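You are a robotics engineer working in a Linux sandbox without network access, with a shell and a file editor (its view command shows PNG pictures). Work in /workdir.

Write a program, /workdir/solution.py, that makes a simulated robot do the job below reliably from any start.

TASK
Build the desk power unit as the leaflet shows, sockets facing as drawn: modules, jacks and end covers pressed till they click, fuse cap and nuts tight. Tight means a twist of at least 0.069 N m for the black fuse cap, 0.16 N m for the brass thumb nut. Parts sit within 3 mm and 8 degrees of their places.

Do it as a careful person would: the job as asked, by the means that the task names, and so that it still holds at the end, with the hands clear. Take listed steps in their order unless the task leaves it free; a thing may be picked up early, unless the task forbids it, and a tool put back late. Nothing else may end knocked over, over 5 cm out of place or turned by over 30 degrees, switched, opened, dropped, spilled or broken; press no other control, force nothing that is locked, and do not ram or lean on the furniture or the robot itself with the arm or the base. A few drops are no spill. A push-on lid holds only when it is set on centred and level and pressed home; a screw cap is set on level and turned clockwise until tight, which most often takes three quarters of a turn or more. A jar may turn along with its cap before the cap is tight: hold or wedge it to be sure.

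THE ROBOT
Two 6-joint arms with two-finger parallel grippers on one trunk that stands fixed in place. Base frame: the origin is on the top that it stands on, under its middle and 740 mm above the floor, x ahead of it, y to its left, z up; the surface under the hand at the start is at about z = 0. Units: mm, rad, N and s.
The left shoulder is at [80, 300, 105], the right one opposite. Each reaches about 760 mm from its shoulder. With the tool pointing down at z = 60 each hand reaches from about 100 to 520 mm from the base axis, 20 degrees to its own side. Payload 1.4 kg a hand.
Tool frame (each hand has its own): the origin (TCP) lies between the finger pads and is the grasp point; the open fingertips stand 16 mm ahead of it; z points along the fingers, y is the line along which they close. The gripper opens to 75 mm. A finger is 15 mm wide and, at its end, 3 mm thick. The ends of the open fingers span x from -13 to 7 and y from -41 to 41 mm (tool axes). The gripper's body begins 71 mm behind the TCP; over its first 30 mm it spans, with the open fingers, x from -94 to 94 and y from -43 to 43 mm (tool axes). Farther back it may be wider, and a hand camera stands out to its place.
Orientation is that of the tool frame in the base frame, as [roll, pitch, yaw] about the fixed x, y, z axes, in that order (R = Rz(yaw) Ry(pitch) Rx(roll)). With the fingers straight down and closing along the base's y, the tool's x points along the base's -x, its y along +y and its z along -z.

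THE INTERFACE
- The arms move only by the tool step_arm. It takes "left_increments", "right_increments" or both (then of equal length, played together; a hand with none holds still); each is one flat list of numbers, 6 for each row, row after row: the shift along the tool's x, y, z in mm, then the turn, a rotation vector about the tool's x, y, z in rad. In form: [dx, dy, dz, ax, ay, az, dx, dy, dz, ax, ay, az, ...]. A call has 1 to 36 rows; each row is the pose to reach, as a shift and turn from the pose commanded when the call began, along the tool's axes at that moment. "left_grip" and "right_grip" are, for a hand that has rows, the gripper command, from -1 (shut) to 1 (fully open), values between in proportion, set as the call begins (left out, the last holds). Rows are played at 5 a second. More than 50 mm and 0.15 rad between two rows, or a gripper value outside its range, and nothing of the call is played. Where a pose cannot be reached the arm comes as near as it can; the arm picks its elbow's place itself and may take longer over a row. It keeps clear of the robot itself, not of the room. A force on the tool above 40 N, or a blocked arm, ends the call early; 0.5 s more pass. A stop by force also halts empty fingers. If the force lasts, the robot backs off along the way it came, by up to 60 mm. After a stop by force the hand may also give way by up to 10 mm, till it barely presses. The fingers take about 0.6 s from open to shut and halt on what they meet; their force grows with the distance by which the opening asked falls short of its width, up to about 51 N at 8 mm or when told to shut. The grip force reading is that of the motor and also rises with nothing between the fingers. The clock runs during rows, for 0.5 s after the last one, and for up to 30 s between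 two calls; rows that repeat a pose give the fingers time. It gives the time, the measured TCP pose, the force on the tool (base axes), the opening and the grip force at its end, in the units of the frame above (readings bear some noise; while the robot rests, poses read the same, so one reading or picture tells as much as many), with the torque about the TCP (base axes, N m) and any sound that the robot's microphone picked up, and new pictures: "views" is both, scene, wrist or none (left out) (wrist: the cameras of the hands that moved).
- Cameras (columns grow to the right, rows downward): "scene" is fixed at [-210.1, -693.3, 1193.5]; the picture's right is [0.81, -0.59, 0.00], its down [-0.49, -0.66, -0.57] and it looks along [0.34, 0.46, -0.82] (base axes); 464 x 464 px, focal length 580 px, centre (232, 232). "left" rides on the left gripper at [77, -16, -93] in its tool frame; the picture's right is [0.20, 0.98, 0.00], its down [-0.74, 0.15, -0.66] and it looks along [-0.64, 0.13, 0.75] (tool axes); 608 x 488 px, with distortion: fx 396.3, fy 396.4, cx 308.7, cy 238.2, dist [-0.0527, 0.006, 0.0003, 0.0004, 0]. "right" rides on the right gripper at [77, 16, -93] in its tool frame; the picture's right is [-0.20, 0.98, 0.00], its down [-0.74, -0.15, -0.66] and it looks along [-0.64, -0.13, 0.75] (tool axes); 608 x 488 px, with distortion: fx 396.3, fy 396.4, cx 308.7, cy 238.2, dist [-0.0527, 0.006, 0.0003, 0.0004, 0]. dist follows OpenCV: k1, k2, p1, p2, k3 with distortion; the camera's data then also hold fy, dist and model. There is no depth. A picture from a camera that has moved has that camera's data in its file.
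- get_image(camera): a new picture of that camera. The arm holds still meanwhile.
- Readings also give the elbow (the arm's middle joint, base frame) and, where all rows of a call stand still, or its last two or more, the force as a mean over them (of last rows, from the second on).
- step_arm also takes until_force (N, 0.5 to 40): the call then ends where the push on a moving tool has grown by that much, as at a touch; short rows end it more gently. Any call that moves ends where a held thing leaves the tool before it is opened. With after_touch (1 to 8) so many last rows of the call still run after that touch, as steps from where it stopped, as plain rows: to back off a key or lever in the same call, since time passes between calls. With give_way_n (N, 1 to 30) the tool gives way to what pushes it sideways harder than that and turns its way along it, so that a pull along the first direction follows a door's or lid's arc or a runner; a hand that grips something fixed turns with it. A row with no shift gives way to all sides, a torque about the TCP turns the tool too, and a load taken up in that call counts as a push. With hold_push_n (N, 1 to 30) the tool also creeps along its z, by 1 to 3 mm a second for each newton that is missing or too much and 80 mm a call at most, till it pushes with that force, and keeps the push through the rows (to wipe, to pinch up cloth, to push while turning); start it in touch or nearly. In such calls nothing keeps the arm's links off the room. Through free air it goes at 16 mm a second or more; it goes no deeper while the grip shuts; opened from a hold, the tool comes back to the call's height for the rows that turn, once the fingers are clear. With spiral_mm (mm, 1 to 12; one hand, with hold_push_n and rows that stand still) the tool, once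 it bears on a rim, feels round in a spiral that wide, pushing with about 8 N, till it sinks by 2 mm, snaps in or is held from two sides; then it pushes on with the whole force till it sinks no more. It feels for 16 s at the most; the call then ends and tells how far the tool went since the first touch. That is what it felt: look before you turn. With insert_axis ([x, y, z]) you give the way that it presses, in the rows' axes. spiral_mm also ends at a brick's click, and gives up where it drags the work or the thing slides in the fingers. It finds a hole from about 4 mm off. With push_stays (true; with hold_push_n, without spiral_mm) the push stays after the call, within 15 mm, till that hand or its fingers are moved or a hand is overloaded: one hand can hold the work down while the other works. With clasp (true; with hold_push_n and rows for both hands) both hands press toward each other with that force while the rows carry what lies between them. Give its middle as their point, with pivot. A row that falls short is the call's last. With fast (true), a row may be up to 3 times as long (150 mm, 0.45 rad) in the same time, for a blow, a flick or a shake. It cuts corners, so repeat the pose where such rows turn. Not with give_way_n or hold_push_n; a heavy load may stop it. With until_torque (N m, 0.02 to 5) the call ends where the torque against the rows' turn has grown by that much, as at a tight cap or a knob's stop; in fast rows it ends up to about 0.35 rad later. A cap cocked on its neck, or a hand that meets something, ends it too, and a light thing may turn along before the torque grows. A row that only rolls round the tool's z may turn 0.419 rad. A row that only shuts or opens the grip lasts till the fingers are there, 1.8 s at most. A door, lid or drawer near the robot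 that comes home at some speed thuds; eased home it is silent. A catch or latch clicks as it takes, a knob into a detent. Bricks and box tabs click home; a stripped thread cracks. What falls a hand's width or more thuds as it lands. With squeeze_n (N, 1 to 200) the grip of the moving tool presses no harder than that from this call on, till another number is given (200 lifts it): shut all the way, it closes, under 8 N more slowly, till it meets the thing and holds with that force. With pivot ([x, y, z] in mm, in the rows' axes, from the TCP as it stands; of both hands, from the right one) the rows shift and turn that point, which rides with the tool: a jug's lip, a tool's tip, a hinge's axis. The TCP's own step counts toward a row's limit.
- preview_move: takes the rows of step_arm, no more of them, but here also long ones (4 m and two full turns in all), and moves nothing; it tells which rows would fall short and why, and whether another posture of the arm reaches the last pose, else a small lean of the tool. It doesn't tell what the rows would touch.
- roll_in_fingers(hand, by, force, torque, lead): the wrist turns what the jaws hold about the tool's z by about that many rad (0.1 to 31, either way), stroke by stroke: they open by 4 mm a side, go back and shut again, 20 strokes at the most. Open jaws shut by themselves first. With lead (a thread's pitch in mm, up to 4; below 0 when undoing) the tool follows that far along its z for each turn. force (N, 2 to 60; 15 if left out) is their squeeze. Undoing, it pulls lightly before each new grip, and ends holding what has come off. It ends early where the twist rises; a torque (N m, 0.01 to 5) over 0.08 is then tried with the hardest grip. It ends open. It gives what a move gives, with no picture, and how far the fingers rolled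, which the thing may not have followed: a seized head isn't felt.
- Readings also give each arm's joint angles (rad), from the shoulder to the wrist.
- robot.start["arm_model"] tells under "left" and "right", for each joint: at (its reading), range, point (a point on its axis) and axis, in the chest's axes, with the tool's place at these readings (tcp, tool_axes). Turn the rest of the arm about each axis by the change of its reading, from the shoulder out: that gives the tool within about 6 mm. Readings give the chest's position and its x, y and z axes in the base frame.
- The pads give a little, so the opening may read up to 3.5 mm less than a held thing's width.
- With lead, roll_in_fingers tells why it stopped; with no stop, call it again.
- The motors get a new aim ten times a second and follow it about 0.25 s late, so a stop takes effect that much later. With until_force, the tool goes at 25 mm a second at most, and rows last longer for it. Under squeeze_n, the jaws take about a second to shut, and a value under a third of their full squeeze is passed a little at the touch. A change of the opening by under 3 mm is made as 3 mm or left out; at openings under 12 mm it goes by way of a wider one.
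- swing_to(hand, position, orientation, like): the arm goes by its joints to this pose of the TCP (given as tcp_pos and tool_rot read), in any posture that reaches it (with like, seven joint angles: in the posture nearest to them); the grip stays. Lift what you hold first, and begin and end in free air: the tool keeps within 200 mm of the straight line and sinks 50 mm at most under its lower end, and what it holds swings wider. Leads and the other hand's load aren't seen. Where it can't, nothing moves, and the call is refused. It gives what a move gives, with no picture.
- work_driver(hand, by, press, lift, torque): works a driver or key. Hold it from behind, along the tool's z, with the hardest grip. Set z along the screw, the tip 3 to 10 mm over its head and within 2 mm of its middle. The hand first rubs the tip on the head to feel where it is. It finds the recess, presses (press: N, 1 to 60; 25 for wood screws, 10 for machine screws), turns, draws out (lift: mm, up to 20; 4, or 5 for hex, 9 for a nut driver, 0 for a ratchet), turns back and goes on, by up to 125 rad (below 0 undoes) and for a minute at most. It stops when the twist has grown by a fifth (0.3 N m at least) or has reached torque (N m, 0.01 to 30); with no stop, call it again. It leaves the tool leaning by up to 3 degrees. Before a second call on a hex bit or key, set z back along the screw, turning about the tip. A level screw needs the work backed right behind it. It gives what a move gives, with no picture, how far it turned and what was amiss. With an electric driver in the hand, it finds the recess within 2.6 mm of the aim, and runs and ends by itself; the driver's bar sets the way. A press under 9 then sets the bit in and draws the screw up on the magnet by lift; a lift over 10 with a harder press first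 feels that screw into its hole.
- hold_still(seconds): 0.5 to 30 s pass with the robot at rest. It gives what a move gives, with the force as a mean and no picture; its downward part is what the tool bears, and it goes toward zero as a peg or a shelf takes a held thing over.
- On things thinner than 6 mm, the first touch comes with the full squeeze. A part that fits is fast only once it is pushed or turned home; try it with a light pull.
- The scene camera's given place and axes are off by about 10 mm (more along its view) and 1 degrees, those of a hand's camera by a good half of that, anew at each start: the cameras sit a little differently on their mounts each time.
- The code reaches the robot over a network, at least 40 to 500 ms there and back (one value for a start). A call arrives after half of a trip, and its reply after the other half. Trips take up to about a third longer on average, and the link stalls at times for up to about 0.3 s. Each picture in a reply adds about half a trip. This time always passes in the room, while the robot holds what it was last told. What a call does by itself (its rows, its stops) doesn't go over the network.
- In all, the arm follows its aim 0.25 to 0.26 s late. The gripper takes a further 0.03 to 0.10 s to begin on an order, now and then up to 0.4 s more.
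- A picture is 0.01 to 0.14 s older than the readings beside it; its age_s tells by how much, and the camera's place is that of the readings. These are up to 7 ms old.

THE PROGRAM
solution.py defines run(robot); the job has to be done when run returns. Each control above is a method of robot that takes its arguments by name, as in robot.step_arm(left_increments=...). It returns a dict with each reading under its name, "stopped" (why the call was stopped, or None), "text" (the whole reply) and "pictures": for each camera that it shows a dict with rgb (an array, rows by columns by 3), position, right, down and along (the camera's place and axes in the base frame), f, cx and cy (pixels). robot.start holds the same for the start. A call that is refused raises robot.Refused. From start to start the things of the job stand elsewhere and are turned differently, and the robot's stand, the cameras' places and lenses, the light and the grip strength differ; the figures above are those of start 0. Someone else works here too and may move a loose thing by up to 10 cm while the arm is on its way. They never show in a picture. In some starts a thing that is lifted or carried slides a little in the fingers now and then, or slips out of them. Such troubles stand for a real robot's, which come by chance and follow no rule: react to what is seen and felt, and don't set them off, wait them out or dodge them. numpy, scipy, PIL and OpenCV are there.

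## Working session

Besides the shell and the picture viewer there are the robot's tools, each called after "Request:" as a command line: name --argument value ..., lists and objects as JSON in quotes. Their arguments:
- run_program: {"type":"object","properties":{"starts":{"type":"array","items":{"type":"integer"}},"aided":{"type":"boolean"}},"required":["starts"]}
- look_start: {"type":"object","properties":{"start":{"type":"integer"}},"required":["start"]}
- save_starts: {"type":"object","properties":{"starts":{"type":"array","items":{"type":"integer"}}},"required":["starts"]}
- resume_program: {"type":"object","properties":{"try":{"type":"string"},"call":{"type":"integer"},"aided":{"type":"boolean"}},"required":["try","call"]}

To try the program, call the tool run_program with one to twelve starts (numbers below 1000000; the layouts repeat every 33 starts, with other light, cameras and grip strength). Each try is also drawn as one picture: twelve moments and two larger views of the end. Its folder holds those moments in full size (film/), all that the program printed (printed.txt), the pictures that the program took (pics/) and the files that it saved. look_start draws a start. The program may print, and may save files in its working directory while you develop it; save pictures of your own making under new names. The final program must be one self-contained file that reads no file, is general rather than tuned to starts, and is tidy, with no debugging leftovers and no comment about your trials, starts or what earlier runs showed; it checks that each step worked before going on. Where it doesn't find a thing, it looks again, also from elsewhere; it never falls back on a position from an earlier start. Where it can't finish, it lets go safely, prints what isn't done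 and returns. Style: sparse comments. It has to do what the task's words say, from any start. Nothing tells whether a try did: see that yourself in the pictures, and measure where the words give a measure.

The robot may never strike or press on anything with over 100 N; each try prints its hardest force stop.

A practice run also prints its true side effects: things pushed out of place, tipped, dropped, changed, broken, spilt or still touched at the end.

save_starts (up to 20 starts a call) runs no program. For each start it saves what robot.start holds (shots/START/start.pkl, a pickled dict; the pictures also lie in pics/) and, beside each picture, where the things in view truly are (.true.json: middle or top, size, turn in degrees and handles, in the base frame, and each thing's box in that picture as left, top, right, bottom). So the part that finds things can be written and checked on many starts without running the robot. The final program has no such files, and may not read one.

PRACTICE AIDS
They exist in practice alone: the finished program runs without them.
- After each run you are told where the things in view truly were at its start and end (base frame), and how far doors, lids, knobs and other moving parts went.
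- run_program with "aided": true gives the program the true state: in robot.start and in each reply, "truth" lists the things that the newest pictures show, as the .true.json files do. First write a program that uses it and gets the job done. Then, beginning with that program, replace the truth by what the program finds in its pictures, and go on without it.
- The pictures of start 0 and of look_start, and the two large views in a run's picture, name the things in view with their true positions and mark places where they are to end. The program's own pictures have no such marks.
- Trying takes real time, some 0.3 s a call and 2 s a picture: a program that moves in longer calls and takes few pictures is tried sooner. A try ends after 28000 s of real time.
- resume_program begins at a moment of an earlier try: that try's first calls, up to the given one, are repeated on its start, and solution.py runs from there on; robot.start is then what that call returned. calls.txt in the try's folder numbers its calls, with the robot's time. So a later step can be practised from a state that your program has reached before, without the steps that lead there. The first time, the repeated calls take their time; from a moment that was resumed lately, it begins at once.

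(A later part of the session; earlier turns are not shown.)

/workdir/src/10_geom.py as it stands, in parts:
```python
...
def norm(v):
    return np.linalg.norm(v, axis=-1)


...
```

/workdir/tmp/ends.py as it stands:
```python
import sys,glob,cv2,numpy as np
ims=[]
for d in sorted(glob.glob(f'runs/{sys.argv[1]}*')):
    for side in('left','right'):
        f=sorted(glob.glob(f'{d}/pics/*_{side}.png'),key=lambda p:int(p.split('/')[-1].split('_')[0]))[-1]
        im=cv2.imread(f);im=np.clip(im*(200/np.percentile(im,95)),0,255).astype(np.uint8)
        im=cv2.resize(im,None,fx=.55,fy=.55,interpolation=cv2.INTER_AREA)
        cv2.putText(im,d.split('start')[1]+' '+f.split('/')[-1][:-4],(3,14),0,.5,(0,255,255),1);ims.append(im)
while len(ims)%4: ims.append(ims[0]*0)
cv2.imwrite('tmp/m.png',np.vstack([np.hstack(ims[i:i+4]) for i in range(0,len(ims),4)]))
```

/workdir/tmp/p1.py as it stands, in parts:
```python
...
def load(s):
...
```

Request:
run_program --starts '[581,582,583,584,585,586,587,588,589,590,591,592]'

```text
start 581: the program ran to its end; ended at 2103 s after 708 calls; force stops 0; side effects: none; picture: runs/058_start581/film.png
truly, at the start (base frame, mm): cartridge fuse middle [409.0, -260.0, 21.0], turned -75.0 degrees; fascia frame middle [374.0, 104.0, 9.0], turned -93.0 degrees; black switch module middle [499.0, 378.0, 11.0], turned 82.0 degrees; yellow fuse module middle [145.0, 327.0, 11.0], turned -103.0 degrees; white socket module middle [153.0, 431.0, 20.0], turned -111.0 degrees; white socket module middle [360.0, 381.0, 20.0], turned -102.0 degrees; white socket module middle [324.0, 480.0, 20.0], turned -97.0 degrees; red socket module middle [467.0, 223.0, 20.0], turned 89.0 degrees; grey charger module middle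 [334.0, 574.0, 20.0], turned -76.0 degrees; black data module middle [578.0, -237.0, 20.0], turned -160.0 degrees; blue number module middle [472.0, -166.0, 11.0], turned 11.0 degrees; green data jack middle [483.0, -283.0, 7.0], turned -59.0 degrees; orange data jack middle [196.0, -175.0, 7.0], turned 85.0 degrees; purple data jack middle [210.0, 120.0, 7.0], turned -151.0 degrees; black fuse cap middle [393.0, -185.0, 10.0], turned -23.0 degrees; brass thumb nut middle [325.0, -180.0, 7.0], turned 65.0 degrees
truly, at the end (base frame, mm): fascia frame middle [281.0, 97.0, 37.0], turned -90.0 degrees; black switch module middle [281.0, 266.0, 28.0], turned 90.0 degrees; yellow fuse module middle [281.0, 244.0, 30.0], turned 90.0 degrees; white socket module middle [281.0, 120.0, 26.0], turned -90.0 degrees; white socket module middle [281.0, 165.0, 26.0], turned -90.0 degrees; white socket module middle [281.0, 210.0, 27.0], turned -90.0 degrees; red socket module middle [282.0, 75.0, 26.0], turned -90.0 degrees; grey charger module middle [282.0, 41.0, 26.0], turned -90.0 degrees; black data module middle [282.0, -15.0, 26.0], turned -90.0 degrees; blue number module middle [282.0, -71.0, 26.0], turned -90.0 degrees; blue data jack middle [282.0, 16.0, 42.0], turned -90.0 degrees; green data jack middle [282.0, -5.0, 42.0], turned -92.0 degrees; orange data jack middle [282.0, -26.0, 42.0], turned -90.0 degrees; purple data jack middle [282.0, -47.0, 42.0], turned -89.0 degrees; black fuse cap middle [281.0, 244.0, 57.0], turned 21.0 degrees; brass thumb nut middle [282.0, -100.0, 52.0], turned -68.0 degrees
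trying again: the left hand fell short
trying again: the left hand fell short
trying again: the left hand fell short
the unit is built

start 582: the program ran to its end; ended at 2030 s after 778 calls; force stops 0; side effects: none; picture: runs/058_start582/film.png
truly, at the start (base frame, mm): cartridge fuse middle [437.0, -325.0, 21.0], turned -85.0 degrees; fascia frame middle [385.0, -60.0, 9.0], turned -91.0 degrees; black switch module middle [463.0, 6.0, 11.0], turned 19.0 degrees; yellow fuse module middle [174.0, 312.0, 23.0], turned -84.0 degrees; white socket module middle [237.0, 359.0, 20.0], turned -96.0 degrees; white socket module middle [381.0, 245.0, 20.0], turned 133.0 degrees; white socket module middle [327.0, 325.0, 20.0], turned -80.0 degrees; red socket module middle [461.0, 219.0, 20.0], turned -43.0 degrees; grey charger module middle [552.0, 346.0, 11.0], turned -11.0 degrees; black data module middle [126.0, -74.0, 20.0], turned -112.0 degrees; blue number module middle [243.0, -359.0, 11.0], turned 70.0 degrees; green data jack middle [242.0, -437.0, 7.0], turned 57.0 degrees; orange data jack middle [537.0, -525.0, 7.0], turned -149.0 degrees; purple data jack middle [458.0, -216.0, 7.0], turned 136.0 degrees; black fuse cap middle [513.0, -356.0, 10.0], turned 159.0 degrees; brass thumb nut middle [268.0, -550.0, 7.0], turned -57.0 degrees
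truly, at the end (base frame, mm): fascia frame middle [283.0, -53.0, 37.0], turned -90.0 degrees; black switch module middle [283.0, 117.0, 28.0], turned 90.0 degrees; yellow fuse module middle [283.0, 94.0, 29.0], turned -90.0 degrees; white socket module middle [283.0, -30.0, 26.0], turned -90.0 degrees; white socket module middle [283.0, 60.0, 26.0], turned -90.0 degrees; white socket module middle [283.0, 15.0, 26.0], turned -90.0 degrees; red socket module middle [283.0, -75.0, 26.0], turned -90.0 degrees; grey charger module middle [284.0, -108.0, 26.0], turned 91.0 degrees; black data module middle [284.0, -165.0, 26.0], turned -90.0 degrees; blue number module middle [284.0, -221.0, 26.0], turned -90.0 degrees; blue data jack middle [284.0, -133.0, 42.0], turned -89.0 degrees; green data jack middle [284.0, -154.0, 42.0], turned 90.0 degrees; orange data jack middle [284.0, -175.0, 42.0], turned 91.0 degrees; purple data jack middle [284.0, -196.0, 42.0], turned 90.0 degrees; black fuse cap middle [283.0, 94.0, 56.0], turned -133.0 degrees; brass thumb nut middle [284.0, -250.0, 52.0], turned 23.0 degrees
trying again: the fuse cap hangs askew
the unit is built

start 583: the program ran to its end; ended at 2049 s after 748 calls; force stops 0; side effects: none; picture: runs/058_start583/film.png
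truly, at the start (base frame, mm): cartridge fuse middle [477.0, -304.0, 21.0], turned -124.0 degrees; fascia frame middle [389.0, -52.0, 9.0], turned -90.0 degrees; black switch module middle [182.0, 168.0, 22.0], turned -70.0 degrees; yellow fuse module middle [233.0, 320.0, 23.0], turned -54.0 degrees; white socket module middle [296.0, 395.0, 20.0], turned -86.0 degrees; white socket module middle [380.0, 218.0, 20.0], turned -69.0 degrees; white socket module middle [449.0, 252.0, 20.0], turned -88.0 degrees; red socket module middle [471.0, 34.0, 20.0], turned -41.0 degrees; grey charger module middle [491.0, 398.0, 11.0], turned 123.0 degrees; black data module middle [192.0, -356.0, 20.0], turned 141.0 degrees; blue number module middle [481.0, -507.0, 11.0], turned 170.0 degrees; blue data jack middle [559.0, -322.0, 7.0], turned -151.0 degrees; green data jack middle [137.0, -94.0, 7.0], turned -109.0 degrees; orange data jack middle [458.0, -141.0, 7.0], turned 71.0 degrees; purple data jack middle [329.0, -372.0, 7.0], turned -144.0 degrees; black fuse cap middle [275.0, -320.0, 10.0], turned 4.0 degrees
truly, at the end (base frame, mm): fascia frame middle [283.0, -51.0, 37.0], turned -90.0 degrees; yellow fuse module middle [282.0, 94.0, 29.0], turned -89.0 degrees; white socket module middle [282.0, 61.0, 26.0], turned -90.0 degrees; white socket module middle [282.0, 16.0, 26.0], turned -90.0 degrees; white socket module middle [282.0, -29.0, 26.0], turned -90.0 degrees; red socket module middle [283.0, -74.0, 26.0], turned -90.0 degrees; black data module middle [283.0, -165.0, 26.0], turned -90.0 degrees; blue number module middle [283.0, -221.0, 26.0], turned -90.0 degrees; green data jack middle [283.0, -154.0, 42.0], turned -88.0 degrees; orange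 data jack middle [283.0, -175.0, 42.0], turned 91.0 degrees; purple data jack middle [283.0, -196.0, 42.0], turned 88.0 degrees; black fuse cap middle [282.0, 94.0, 56.0], turned 69.0 degrees; brass thumb nut middle [282.0, 146.0, 52.0], turned -110.0 degrees; black end cover middle [283.0, -275.0, 26.0], turned 91.0 degrees; brass thumb nut middle [283.0, -249.0, 52.0], turned -179.0 degrees; black end cover middle [282.0, 171.0, 26.0], turned -90.0 degrees
the unit is built

start 584: the program ran to its end; ended at 1942 s after 718 calls; force stops 0; side effects: none; picture: runs/058_start584/film.png
truly, at the start (base frame, mm): fascia frame middle [397.0, 35.0, 9.0], turned 92.0 degrees; black switch module middle [258.0, 455.0, 22.0], turned -99.0 degrees; white socket module middle [446.0, 401.0, 20.0], turned -118.0 degrees; white socket module middle [367.0, 492.0, 20.0], turned -94.0 degrees; red socket module middle [425.0, 329.0, 20.0], turned 79.0 degrees; grey charger module middle [368.0, 654.0, 11.0], turned -26.0 degrees; black data module middle [508.0, -276.0, 20.0], turned -73.0 degrees; blue number module middle [81.0, -115.0, 11.0], turned 43.0 degrees; blue data jack middle [223.0, -140.0, 7.0], turned 133.0 degrees; green data jack middle [479.0, -50.0, 7.0], turned 108.0 degrees; orange data jack middle [323.0, -351.0, 7.0], turned -101.0 degrees; purple data jack middle [221.0, 231.0, 7.0], turned 23.0 degrees; black fuse cap middle [431.0, -244.0, 10.0], turned 150.0 degrees; brass thumb nut middle [475.0, 8.0, 7.0], turned 89.0 degrees; black end cover middle [515.0, 487.0, 9.0], turned 96.0 degrees; brass thumb nut middle [299.0, -260.0, 7.0], turned 52.0 degrees
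truly, at the end (base frame, mm): fascia frame middle [283.0, 149.0, 37.0], turned 90.0 degrees; white socket module middle [283.0, 171.0, 26.0], turned -91.0 degrees; white socket module middle [283.0, 260.0, 26.0], turned -90.0 degrees; white socket module middle [283.0, 216.0, 26.0], turned -90.0 degrees; red socket module middle [283.0, 125.0, 26.0], turned -91.0 degrees; grey charger module middle [283.0, 92.0, 26.0], turned 89.0 degrees; black data module middle [283.0, 35.0, 26.0], turned -90.0 degrees; blue number module middle [283.0, -21.0, 26.0], turned -90.0 degrees; blue data jack middle [283.0, 67.0, 42.0], turned -90.0 degrees; green data jack middle [283.0, 46.0, 42.0], turned -90.0 degrees; orange data jack middle [283.0, 25.0, 42.0], turned 90.0 degrees; purple data jack middle [283.0, 4.0, 42.0], turned 90.0 degrees; black fuse cap middle [283.0, 294.0, 56.0], turned -173.0 degrees; brass thumb nut middle [283.0, 345.0, 52.0], turned -6.0 degrees; black end cover middle [283.0, 371.0, 26.0], turned -90.0 degrees; brass thumb nut middle [283.0, -50.0, 52.0], turned -58.0 degrees
the unit is built

start 585: the program ran to its end; ended at 2081 s after 781 calls; force stops 0; side effects: none; picture: runs/058_start585/film.png
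truly, at the start (base frame, mm): cartridge fuse middle [435.0, -259.0, 21.0], turned -92.0 degrees; fascia frame middle [385.0, 55.0, 9.0], turned -93.0 degrees; black switch module middle [111.0, 66.0, 11.0], turned 93.0 degrees; yellow fuse module middle [266.0, 332.0, 23.0], turned -98.0 degrees; white socket module middle [155.0, 498.0, 20.0], turned 166.0 degrees; white socket module middle [413.0, 309.0, 20.0], turned -3.0 degrees; white socket module middle [339.0, 392.0, 20.0], turned -60.0 degrees; red socket module middle [487.0, 271.0, 20.0], turned -99.0 degrees; grey charger module middle [551.0, 443.0, 11.0], turned 108.0 degrees; black data module middle [351.0, -406.0, 20.0], turned 60.0 degrees; blue number module middle [71.0, -110.0, 11.0], turned -98.0 degrees; blue data jack middle [449.0, -323.0, 7.0], turned -139.0 degrees; green data jack middle [501.0, -303.0, 7.0], turned 141.0 degrees; orange data jack middle [501.0, -363.0, 7.0], turned 13.0 degrees; purple data jack middle [278.0, -281.0, 7.0], turned 71.0 degrees; black fuse cap middle [283.0, -327.0, 10.0], turned 164.0 degrees
truly, at the end (base frame, mm): fascia frame middle [284.0, 48.0, 37.0], turned -90.0 degrees; black switch module middle [284.0, 217.0, 28.0], turned 90.0 degrees; yellow fuse module middle [284.0, 194.0, 29.0], turned -91.0 degrees; white socket module middle [284.0, 70.0, 26.0], turned -90.0 degrees; white socket module middle [284.0, 115.0, 26.0], turned -91.0 degrees; white socket module middle [284.0, 160.0, 26.0], turned -90.0 degrees; red socket module middle [284.0, 25.0, 26.0], turned -91.0 degrees; grey charger module middle [284.0, -8.0, 26.0], turned 90.0 degrees; black data module middle [284.0, -65.0, 26.0], turned -90.0 degrees; blue number module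 middle [284.0, -121.0, 26.0], turned -90.0 degrees; blue data jack middle [284.0, -34.0, 42.0], turned -90.0 degrees; green data jack middle [284.0, -55.0, 42.0], turned 90.0 degrees; orange data jack middle [284.0, -76.0, 42.0], turned -91.0 degrees; purple data jack middle [284.0, -97.0, 42.0], turned -91.0 degrees; black fuse cap middle [284.0, 194.0, 56.0], turned -158.0 degrees; brass thumb nut middle [284.0, -150.0, 52.0], turned 120.0 degrees
the unit is built

start 586: the program ran to its end; ended at 2261 s after 778 calls; force stops 0; side effects: none; picture: runs/058_start586/film.png
truly, at the start (base frame, mm): fascia frame middle [400.0, 141.0, 9.0], turned 88.0 degrees; black switch module middle [487.0, 300.0, 11.0], turned -61.0 degrees; white socket module middle [148.0, 519.0, 20.0], turned -87.0 degrees; white socket module middle [283.0, 442.0, 20.0], turned -87.0 degrees; white socket module middle [237.0, 573.0, 20.0], turned -96.0 degrees; red socket module middle [483.0, 401.0, 20.0], turned 17.0 degrees; grey charger module middle [312.0, 675.0, 11.0], turned 145.0 degrees; black data module middle [125.0, 67.0, 20.0], turned -119.0 degrees; blue number module middle [590.0, -298.0, 11.0], turned 81.0 degrees; blue data jack middle [172.0, -228.0, 7.0], turned -49.0 degrees; green data jack middle [504.0, -211.0, 7.0], turned 104.0 degrees; purple data jack middle [107.0, -25.0, 7.0], turned -12.0 degrees; black fuse cap middle [170.0, -159.0, 10.0], turned 135.0 degrees; brass thumb nut middle [405.0, -129.0, 7.0], turned 46.0 degrees; black end cover middle [396.0, 458.0, 9.0], turned -32.0 degrees; brass thumb nut middle [308.0, -238.0, 7.0], turned -69.0 degrees
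truly, at the end (base frame, mm): fascia frame middle [284.0, 147.0, 37.0], turned 90.0 degrees; black switch module middle [283.0, 316.0, 28.0], turned 90.0 degrees; yellow fuse module middle [283.0, 294.0, 29.0], turned 91.0 degrees; white socket module middle [283.0, 170.0, 26.0], turned -90.0 degrees; white socket module middle [283.0, 260.0, 26.0], turned -90.0 degrees; white socket module middle [283.0, 215.0, 26.0], turned -90.0 degrees; red socket module middle [283.0, 125.0, 26.0], turned -90.0 degrees; grey charger module middle [283.0, 91.0, 26.0], turned 89.0 degrees; black data module middle [284.0, 35.0, 26.0], turned -90.0 degrees; blue number module middle [284.0, -21.0, 26.0], turned -90.0 degrees; blue data jack middle [283.0, 66.0, 42.0], turned 91.0 degrees; green data jack middle [284.0, 45.0, 42.0], turned -91.0 degrees; orange data jack middle [284.0, 24.0, 42.0], turned 90.0 degrees; purple data jack middle [284.0, 3.0, 42.0], turned 89.0 degrees; black fuse cap middle [283.0, 294.0, 56.0], turned -168.0 degrees; brass thumb nut middle [283.0, 345.0, 52.0], turned 113.0 degrees
trying again: stopped in row 12 (right hand): the held thing left the tool; the commanded pose is now the measured one
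trying again: stopped in row 6 (right hand): the held thing left the tool; the commanded pose is now the measured one
the unit is built

start 587: the program ran to its end; ended at 2197 s after 719 calls; force stops 0; side effects: none; picture: runs/058_start587/film.png
truly, at the start (base frame, mm): cartridge fuse middle [447.0, -144.0, 21.0], turned -86.0 degrees; fascia frame middle [381.0, 115.0, 9.0], turned -91.0 degrees; black switch module middle [473.0, 321.0, 11.0], turned -120.0 degrees; yellow fuse module middle [222.0, 423.0, 23.0], turned -104.0 degrees; white socket module middle [429.0, 408.0, 20.0], turned 90.0 degrees; white socket module middle [352.0, 541.0, 20.0], turned -68.0 degrees; red socket module middle [474.0, 245.0, 20.0], turned -39.0 degrees; grey charger module middle [395.0, 657.0, 11.0], turned 70.0 degrees; black data module middle [125.0, -42.0, 20.0], turned 79.0 degrees; blue data jack middle [253.0, -262.0, 7.0], turned 75.0 degrees; green data jack middle [373.0, -268.0, 7.0], turned 90.0 degrees; orange data jack middle [487.0, -228.0, 7.0], turned -91.0 degrees; purple data jack middle [368.0, -211.0, 7.0], turned -63.0 degrees; black fuse cap middle [512.0, -330.0, 10.0], turned 41.0 degrees; black end cover middle [482.0, 516.0, 9.0], turned 98.0 degrees; brass thumb nut middle [236.0, -335.0, 7.0], turned -16.0 degrees
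truly, at the end (base frame, mm): fascia frame middle [284.0, 147.0, 37.0], turned -90.0 degrees; black switch module middle [283.0, 316.0, 28.0], turned 90.0 degrees; yellow fuse module middle [283.0, 294.0, 29.0], turned 89.0 degrees; white socket module middle [283.0, 170.0, 26.0], turned -90.0 degrees; white socket module middle [283.0, 260.0, 26.0], turned -90.0 degrees; white socket module middle [283.0, 215.0, 26.0], turned -90.0 degrees; red socket module middle [283.0, 125.0, 26.0], turned -91.0 degrees; grey charger module middle [283.0, 91.0, 26.0], turned 90.0 degrees; black data module middle [283.0, 36.0, 26.0], turned -90.0 degrees; blue number module middle [283.0, -21.0, 26.0], turned -89.0 degrees; blue data jack middle [283.0, 67.0, 42.0], turned -90.0 degrees; green data jack middle [283.0, 46.0, 42.0], turned -90.0 degrees; orange data jack middle [283.0, 25.0, 42.0], turned 91.0 degrees; purple data jack middle [283.0, 4.0, 42.0], turned -90.0 degrees; black fuse cap middle [283.0, 294.0, 56.0], turned 60.0 degrees; black end cover middle [283.0, 371.0, 26.0], turned -89.0 degrees
the unit is built

start 588: the program ran to its end; ended at 2413 s after 868 calls; force stops 0; side effects: none; picture: runs/058_start588/film.png
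truly, at the start (base frame, mm): cartridge fuse middle [444.0, -244.0, 21.0], turned -58.0 degrees; fascia frame middle [421.0, 60.0, 9.0], turned -93.0 degrees; black switch module middle [160.0, 101.0, 11.0], turned 154.0 degrees; yellow fuse module middle [168.0, 400.0, 11.0], turned -32.0 degrees; white socket module middle [264.0, 487.0, 20.0], turned -50.0 degrees; white socket module middle [289.0, 344.0, 20.0], turned -106.0 degrees; white socket module middle [373.0, 358.0, 20.0], turned -95.0 degrees; red socket module middle [608.0, 297.0, 20.0], turned -146.0 degrees; grey charger module middle [366.0, 520.0, 11.0], turned 98.0 degrees; black data module middle [182.0, -12.0, 20.0], turned 97.0 degrees; blue number module middle [137.0, -170.0, 11.0], turned 43.0 degrees; blue data jack middle [493.0, -418.0, 7.0], turned 139.0 degrees; green data jack middle [498.0, 30.0, 7.0], turned -86.0 degrees; orange data jack middle [379.0, -295.0, 7.0], turned -161.0 degrees; purple data jack middle [234.0, -334.0, 7.0], turned 93.0 degrees; black fuse cap middle [388.0, -384.0, 10.0], turned -100.0 degrees
truly, at the end (base frame, mm): fascia frame middle [283.0, 49.0, 37.0], turned -90.0 degrees; black switch module middle [282.0, 217.0, 28.0], turned 90.0 degrees; yellow fuse module middle [282.0, 194.0, 29.0], turned -91.0 degrees; white socket module middle [282.0, 115.0, 26.0], turned -90.0 degrees; white socket module middle [282.0, 70.0, 26.0], turned -90.0 degrees; white socket module middle [282.0, 160.0, 26.0], turned -90.0 degrees; red socket module middle [282.0, 25.0, 26.0], turned -90.0 degrees; black data module middle [283.0, -65.0, 26.0], turned -90.0 degrees; blue data jack middle [283.0, -34.0, 42.0], turned -91.0 degrees; green data jack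 middle [283.0, -55.0, 42.0], turned 90.0 degrees; orange data jack middle [283.0, -76.0, 42.0], turned 91.0 degrees; purple data jack middle [283.0, -97.0, 42.0], turned -88.0 degrees; black fuse cap middle [282.0, 194.0, 56.0], turned -54.0 degrees; brass thumb nut middle [282.0, 245.0, 52.0], turned -139.0 degrees; black end cover middle [283.0, -175.0, 26.0], turned 90.0 degrees; black end cover middle [282.0, 271.0, 26.0], turned 90.0 degrees
trying again: the right hand does not get down to the data module
trying again: the right hand does not get down to the data module
the unit is built

start 589: the program ran to its end; ended at 1990 s after 758 calls; force stops 0; side effects: none; picture: runs/058_start589/film.png
truly, at the start (base frame, mm): cartridge fuse middle [404.0, -402.0, 21.0], turned -70.0 degrees; fascia frame middle [453.0, -115.0, 9.0], turned -83.0 degrees; black switch module middle [203.0, -173.0, 11.0], turned -180.0 degrees; white socket module middle [194.0, 353.0, 20.0], turned -63.0 degrees; white socket module middle [358.0, 154.0, 20.0], turned -167.0 degrees; red socket module middle [502.0, 175.0, 20.0], turned 135.0 degrees; grey charger module middle [319.0, 354.0, 11.0], turned 118.0 degrees; black data module middle [328.0, -409.0, 20.0], turned -92.0 degrees; blue number module middle [537.0, -462.0, 11.0], turned -40.0 degrees; blue data jack middle [402.0, -558.0, 7.0], turned 81.0 degrees; green data jack middle [447.0, -529.0, 7.0], turned 83.0 degrees; orange data jack middle [162.0, -272.0, 7.0], turned -150.0 degrees; purple data jack middle [612.0, -357.0, 7.0], turned -105.0 degrees; black fuse cap middle [57.0, -505.0, 10.0], turned -167.0 degrees; brass thumb nut middle [183.0, -539.0, 7.0], turned -38.0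 degrees; black end cover middle [341.0, 233.0, 20.0], turned -97.0 degrees
truly, at the end (base frame, mm): fascia frame middle [283.0, -101.0, 37.0], turned -90.0 degrees; black switch module middle [282.0, 67.0, 28.0], turned -90.0 degrees; yellow fuse module middle [282.0, 45.0, 29.0], turned -91.0 degrees; white socket module middle [283.0, -34.0, 26.0], turned -90.0 degrees; white socket module middle [283.0, -79.0, 26.0], turned -90.0 degrees; white socket module middle [283.0, 11.0, 26.0], turned -90.0 degrees; red socket module middle [283.0, -124.0, 26.0], turned -89.0 degrees; grey charger module middle [283.0, -158.0, 26.0], turned -89.0 degrees; black data module middle [284.0, -214.0, 26.0], turned -90.0 degrees; blue number module middle [284.0, -270.0, 26.0], turned -90.0 degrees; blue data jack middle [284.0, -182.0, 42.0], turned -90.0 degrees; green data jack middle [284.0, -203.0, 42.0], turned 90.0 degrees; orange data jack middle [284.0, -224.0, 42.0], turned 90.0 degrees; purple data jack middle [284.0, -245.0, 42.0], turned 89.0 degrees; black fuse cap middle [282.0, 45.0, 56.0], turned 11.0 degrees; brass thumb nut middle [282.0, 96.0, 52.0], turned 102.0 degrees
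trying again: the thumb nut hangs askew
the unit is built

start 590: the program ran to its end; ended at 2061 s after 749 calls; force stops 0; side effects: none; picture: runs/058_start590/film.png
truly, at the start (base frame, mm): fascia frame middle [391.0, 67.0, 9.0], turned -93.0 degrees; black switch module middle [480.0, 244.0, 11.0], turned -124.0 degrees; yellow fuse module middle [315.0, 432.0, 11.0], turned -133.0 degrees; white socket module middle [157.0, 489.0, 20.0], turned -174.0 degrees; white socket module middle [404.0, 399.0, 20.0], turned -99.0 degrees; white socket module middle [347.0, 532.0, 20.0], turned -54.0 degrees; red socket module middle [163.0, 165.0, 20.0], turned 156.0 degrees; grey charger module middle [298.0, 619.0, 11.0], turned -140.0 degrees; black data module middle [323.0, -372.0, 20.0], turned -107.0 degrees; blue number module middle [572.0, -166.0, 11.0], turned 104.0 degrees; blue data jack middle [293.0, -239.0, 7.0], turned -171.0 degrees; green data jack middle [385.0, -196.0, 7.0], turned -14.0 degrees; orange data jack middle [408.0, -275.0, 7.0], turned -81.0 degrees; purple data jack middle [297.0, -141.0, 7.0], turned -101.0 degrees; black fuse cap middle [500.0, -207.0, 10.0], turned 152.0 degrees; brass thumb nut middle [473.0, 177.0, 7.0], turned 158.0 degrees
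truly, at the end (base frame, mm): fascia frame middle [284.0, 149.0, 37.0], turned -90.0 degrees; black switch module middle [284.0, 317.0, 28.0], turned 90.0 degrees; white socket module middle [284.0, 171.0, 26.0], turned -91.0 degrees; red socket module middle [284.0, 125.0, 26.0], turned -91.0 degrees; grey charger module middle [284.0, 92.0, 26.0], turned 90.0 degrees; black data module middle [284.0, 35.0, 26.0], turned -90.0 degrees; blue number module middle [284.0, -21.0, 27.0], turned -90.0 degrees; blue data jack middle [284.0, 67.0, 42.0], turned 89.0 degrees; green data jack middle [284.0, 46.0, 42.0], turned 91.0 degrees; orange data jack middle [284.0, 25.0, 42.0], turned -89.0 degrees; purple data jack middle [284.0, 4.0, 42.0], turned 90.0 degrees; black fuse cap middle [284.0, 294.0, 56.0], turned 135.0 degrees; brass thumb nut middle [284.0, -49.0, 52.0], turned -46.0 degrees; black end cover middle [284.0, 371.0, 26.0], turned -90.0 degrees; brass thumb nut middle [284.0, 346.0, 52.0], turned 42.0 degrees; black end cover middle [284.0, -75.0, 26.0], turned 90.0 degrees
the unit is built

start 591: the program ran to its end; ended at 2082 s after 736 calls; force stops 0; side effects: none; picture: runs/058_start591/film.png
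truly, at the start (base frame, mm): cartridge fuse middle [452.0, -282.0, 21.0], turned -94.0 degrees; fascia frame middle [364.0, 12.0, 9.0], turned -91.0 degrees; black switch module middle [140.0, 47.0, 11.0], turned 45.0 degrees; yellow fuse module middle [227.0, 555.0, 11.0], turned -88.0 degrees; white socket module middle [238.0, 379.0, 20.0], turned -96.0 degrees; white socket module middle [309.0, 326.0, 20.0], turned -111.0 degrees; white socket module middle [350.0, 445.0, 20.0], turned -80.0 degrees; red socket module middle [458.0, 248.0, 20.0], turned 107.0 degrees; grey charger module middle [305.0, 520.0, 11.0], turned -125.0 degrees; black data module middle [353.0, -279.0, 20.0], turned 87.0 degrees; blue number module middle [165.0, -286.0, 11.0], turned 23.0 degrees; blue data jack middle [242.0, -365.0, 7.0], turned -67.0 degrees; green data jack middle [544.0, -265.0, 7.0], turned -52.0 degrees; orange data jack middle [65.0, -74.0, 7.0], turned -133.0 degrees; purple data jack middle [195.0, 109.0, 7.0], turned 93.0 degrees; black fuse cap middle [454.0, -429.0, 10.0], turned -22.0 degrees
truly, at the end (base frame, mm): fascia frame middle [282.0, 49.0, 37.0], turned -90.0 degrees; black switch module middle [281.0, 217.0, 28.0], turned 90.0 degrees; yellow fuse module middle [281.0, 194.0, 29.0], turned -91.0 degrees; white socket module middle [282.0, 70.0, 26.0], turned -90.0 degrees; white socket module middle [281.0, 160.0, 26.0], turned -90.0 degrees; white socket module middle [282.0, 115.0, 26.0], turned -90.0 degrees; red socket module middle [282.0, 25.0, 26.0], turned -90.0 degrees; grey charger module middle [282.0, -8.0, 26.0], turned 90.0 degrees; black data module middle [283.0, -65.0, 26.0], turned -90.0 degrees; blue data jack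 middle [282.0, -34.0, 42.0], turned -89.0 degrees; black fuse cap middle [281.0, 194.0, 56.0], turned -8.0 degrees; brass thumb nut middle [283.0, -150.0, 52.0], turned 95.0 degrees; black end cover middle [281.0, 271.0, 26.0], turned -90.0 degrees; brass thumb nut middle [281.0, 245.0, 52.0], turned 51.0 degrees; black end cover middle [283.0, -175.0, 26.0], turned 90.0 degrees; drilled wooden block middle [454.0, -282.0, 8.0], turned -94.0 degrees
trying again: stopped in row 9 (left hand): the held thing left the tool; the commanded pose is now the measured one
the unit is built

start 592: the program ran to its end; ended at 1850 s after 660 calls; force stops 0; side effects: none; picture: runs/058_start592/film.png
truly, at the start (base frame, mm): cartridge fuse middle [508.0, -237.0, 21.0], turned -98.0 degrees; fascia frame middle [372.0, 42.0, 9.0], turned -92.0 degrees; black switch module middle [145.0, 101.0, 11.0], turned 26.0 degrees; yellow fuse module middle [174.0, 307.0, 23.0], turned -110.0 degrees; white socket module middle [164.0, 389.0, 20.0], turned -74.0 degrees; white socket module middle [267.0, 329.0, 20.0], turned 57.0 degrees; white socket module middle [353.0, 427.0, 20.0], turned -108.0 degrees; red socket module middle [387.0, 332.0, 20.0], turned 127.0 degrees; grey charger module middle [276.0, 438.0, 20.0], turned -97.0 degrees; black data module middle [105.0, -92.0, 20.0], turned -118.0 degrees; blue number module middle [375.0, -315.0, 11.0], turned 132.0 degrees; blue data jack middle [367.0, -211.0, 7.0], turned 169.0 degrees; green data jack middle [206.0, 24.0, 7.0], turned -69.0 degrees; orange data jack middle [322.0, -252.0, 7.0], turned 79.0 degrees; purple data jack middle [487.0, -313.0, 7.0], turned 80.0 degrees;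 black fuse cap middle [551.0, -337.0, 10.0], turned -48.0 degrees
truly, at the end (base frame, mm): fascia frame middle [283.0, 47.0, 37.0], turned -90.0 degrees; black switch module middle [283.0, 216.0, 28.0], turned 90.0 degrees; yellow fuse module middle [283.0, 194.0, 29.0], turned 89.0 degrees; white socket module middle [283.0, 70.0, 26.0], turned -91.0 degrees; white socket module middle [283.0, 160.0, 26.0], turned -90.0 degrees; white socket module middle [283.0, 115.0, 26.0], turned -91.0 degrees; red socket module middle [283.0, 25.0, 26.0], turned -91.0 degrees; black fuse cap middle [283.0, 194.0, 56.0], turned 127.0 degrees; brass thumb nut middle [283.0, 245.0, 52.0], turned -16.0 degrees; black end cover middle [283.0, 271.0, 26.0], turned -90.0 degrees; brass thumb nut middle [283.0, -150.0, 52.0], turned -148.0 degrees; black end cover middle [283.0, -175.0, 26.0], turned 90.0 degrees; power unit housing middle [283.0, 48.0, 27.0], turned -90.0 degrees; drilled wooden block middle [510.0, -237.0, 8.0], turned -99.0 degrees; green plug middle [310.0, -598.0, 6.0], turned -90.0 degrees; green patch lead middle [188.0, -615.0, 3.0]
the unit is built
```

```bash
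cd /workdir && cmp solution.py runs/058_start581/solution.py && python3 - <<'E'
import glob,cv2,numpy as np
ims=[]
for d in sorted(glob.glob('runs/058_*')):
    im=cv2.imread(d+'/film.png')[600:1000]
    a,b=im[:,120:520],im[:,711:1209]
    im=np.hstack([b]); im=np.clip(im*1.0,0,255).astype(np.uint8)
    ims.append(im)
print(sorted(glob.glob('runs/058_start581/film/*'))[-3:], cv2.imread(sorted(glob.glob('runs/058_start581/film/*'))[-1]).shape)
E
python3 tmp/ends.py 058
```

```text
['runs/058_start581/film/09_1402s.png', 'runs/058_start581/film/10_1730s.png', 'runs/058_start581/film/11_2103s.png'] (400, 640, 3)
```

View /workdir/tmp/m.png

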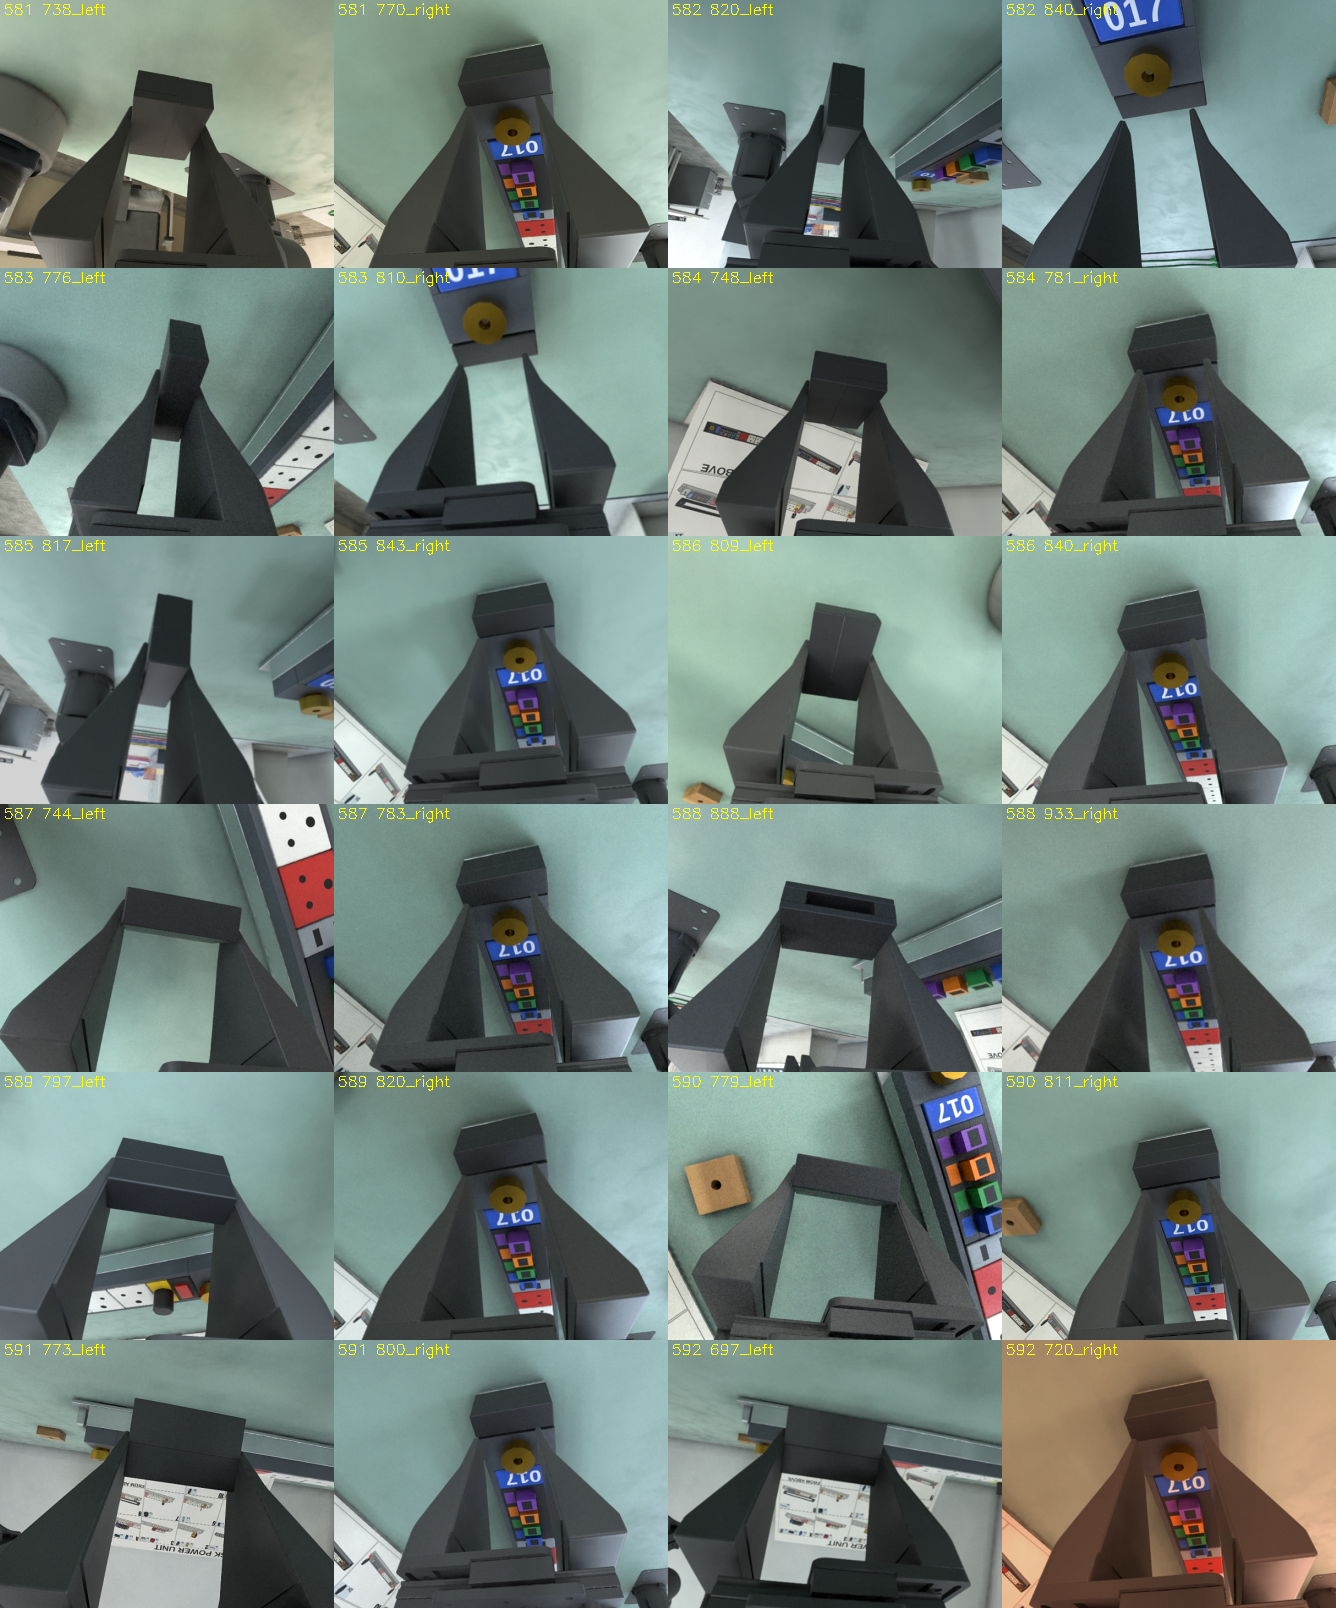

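```bash
cd /workdir && python3 - <<'E'
import glob,cv2,json,numpy as np
Y={581:97,582:-53,583:-51,584:149,585:48,586:147,587:147,588:49,589:-101,590:149,591:49,592:47}
num=lambda p:int(p.split('/')[-1].split('_')[0])
def tile(f,t):
    im=cv2.imread(f);im=np.clip(im*(200/np.percentile(im,95)),0,255).astype(np.uint8)
    im=cv2.resize(im,None,fx=.55,fy=.55,interpolation=cv2.INTER_AREA);cv2.putText(im,t+' '+f.split('/')[-1][:-4],(3,14),0,.5,(0,255,255),1);return im
ims=[]
for s,y in Y.items():
    P=np.array([283,y+223,45.])
    for f in sorted(glob.glob(f'runs/058_start{s}/pics/*_left.png'),key=num)[::-1]:
        j=json.load(open(f[:-3]+'json'));d=P-j['position']
        if np.linalg.norm(d)<175 and d@j['along']>.95*np.linalg.norm(d): ims.append(tile(f,str(s)));break
F=sorted(glob.glob('runs/054_start561/pics/*_right.png'),key=num)
ims.append(tile(F[-1],'054/561'))
P=np.array([624,-284,22.]);k=0
for f in F:
    j=json.load(open(f[:-3]+'json'));d=P-j['position']
    if np.linalg.norm(d)<200 and d@j['along']>.93*np.linalg.norm(d) and k<3: ims.append(tile(f,'054/561'));k+=1
while len(ims)%4: ims.append(ims[0]*0)
cv2.imwrite('tmp/m.png',np.vstack([np.hstack(ims[i:i+4]) for i in range(0,len(ims),4)]))
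E
grep -n "FIRST_DIGIT\|NUMBER" src/[0-9]*.py | cut -c1-190
```

```text
src/25_parts.py:49:NUMBER = module('number module', 'blue', 10.8, turns=1)
src/25_parts.py:50:FIRST_DIGIT = grid(np.arange(-7.5, 8, 0.5), np.arange(-14.5, -4.9, 0.5), [TOP]).reshape(-1, 3)
src/25_parts.py:71:MODULES = [SWITCH, HOLDER, WHITE, WHITE, WHITE, RED, CHARGER, DATA, NUMBER]
src/55_find.py:119:    points = np.array([apply(twin, FIRST_DIGIT) for twin in body.pose @ spins(2)])
src/75_hands.py:110:            if best.kind is NUMBER and not best.certainty:
```

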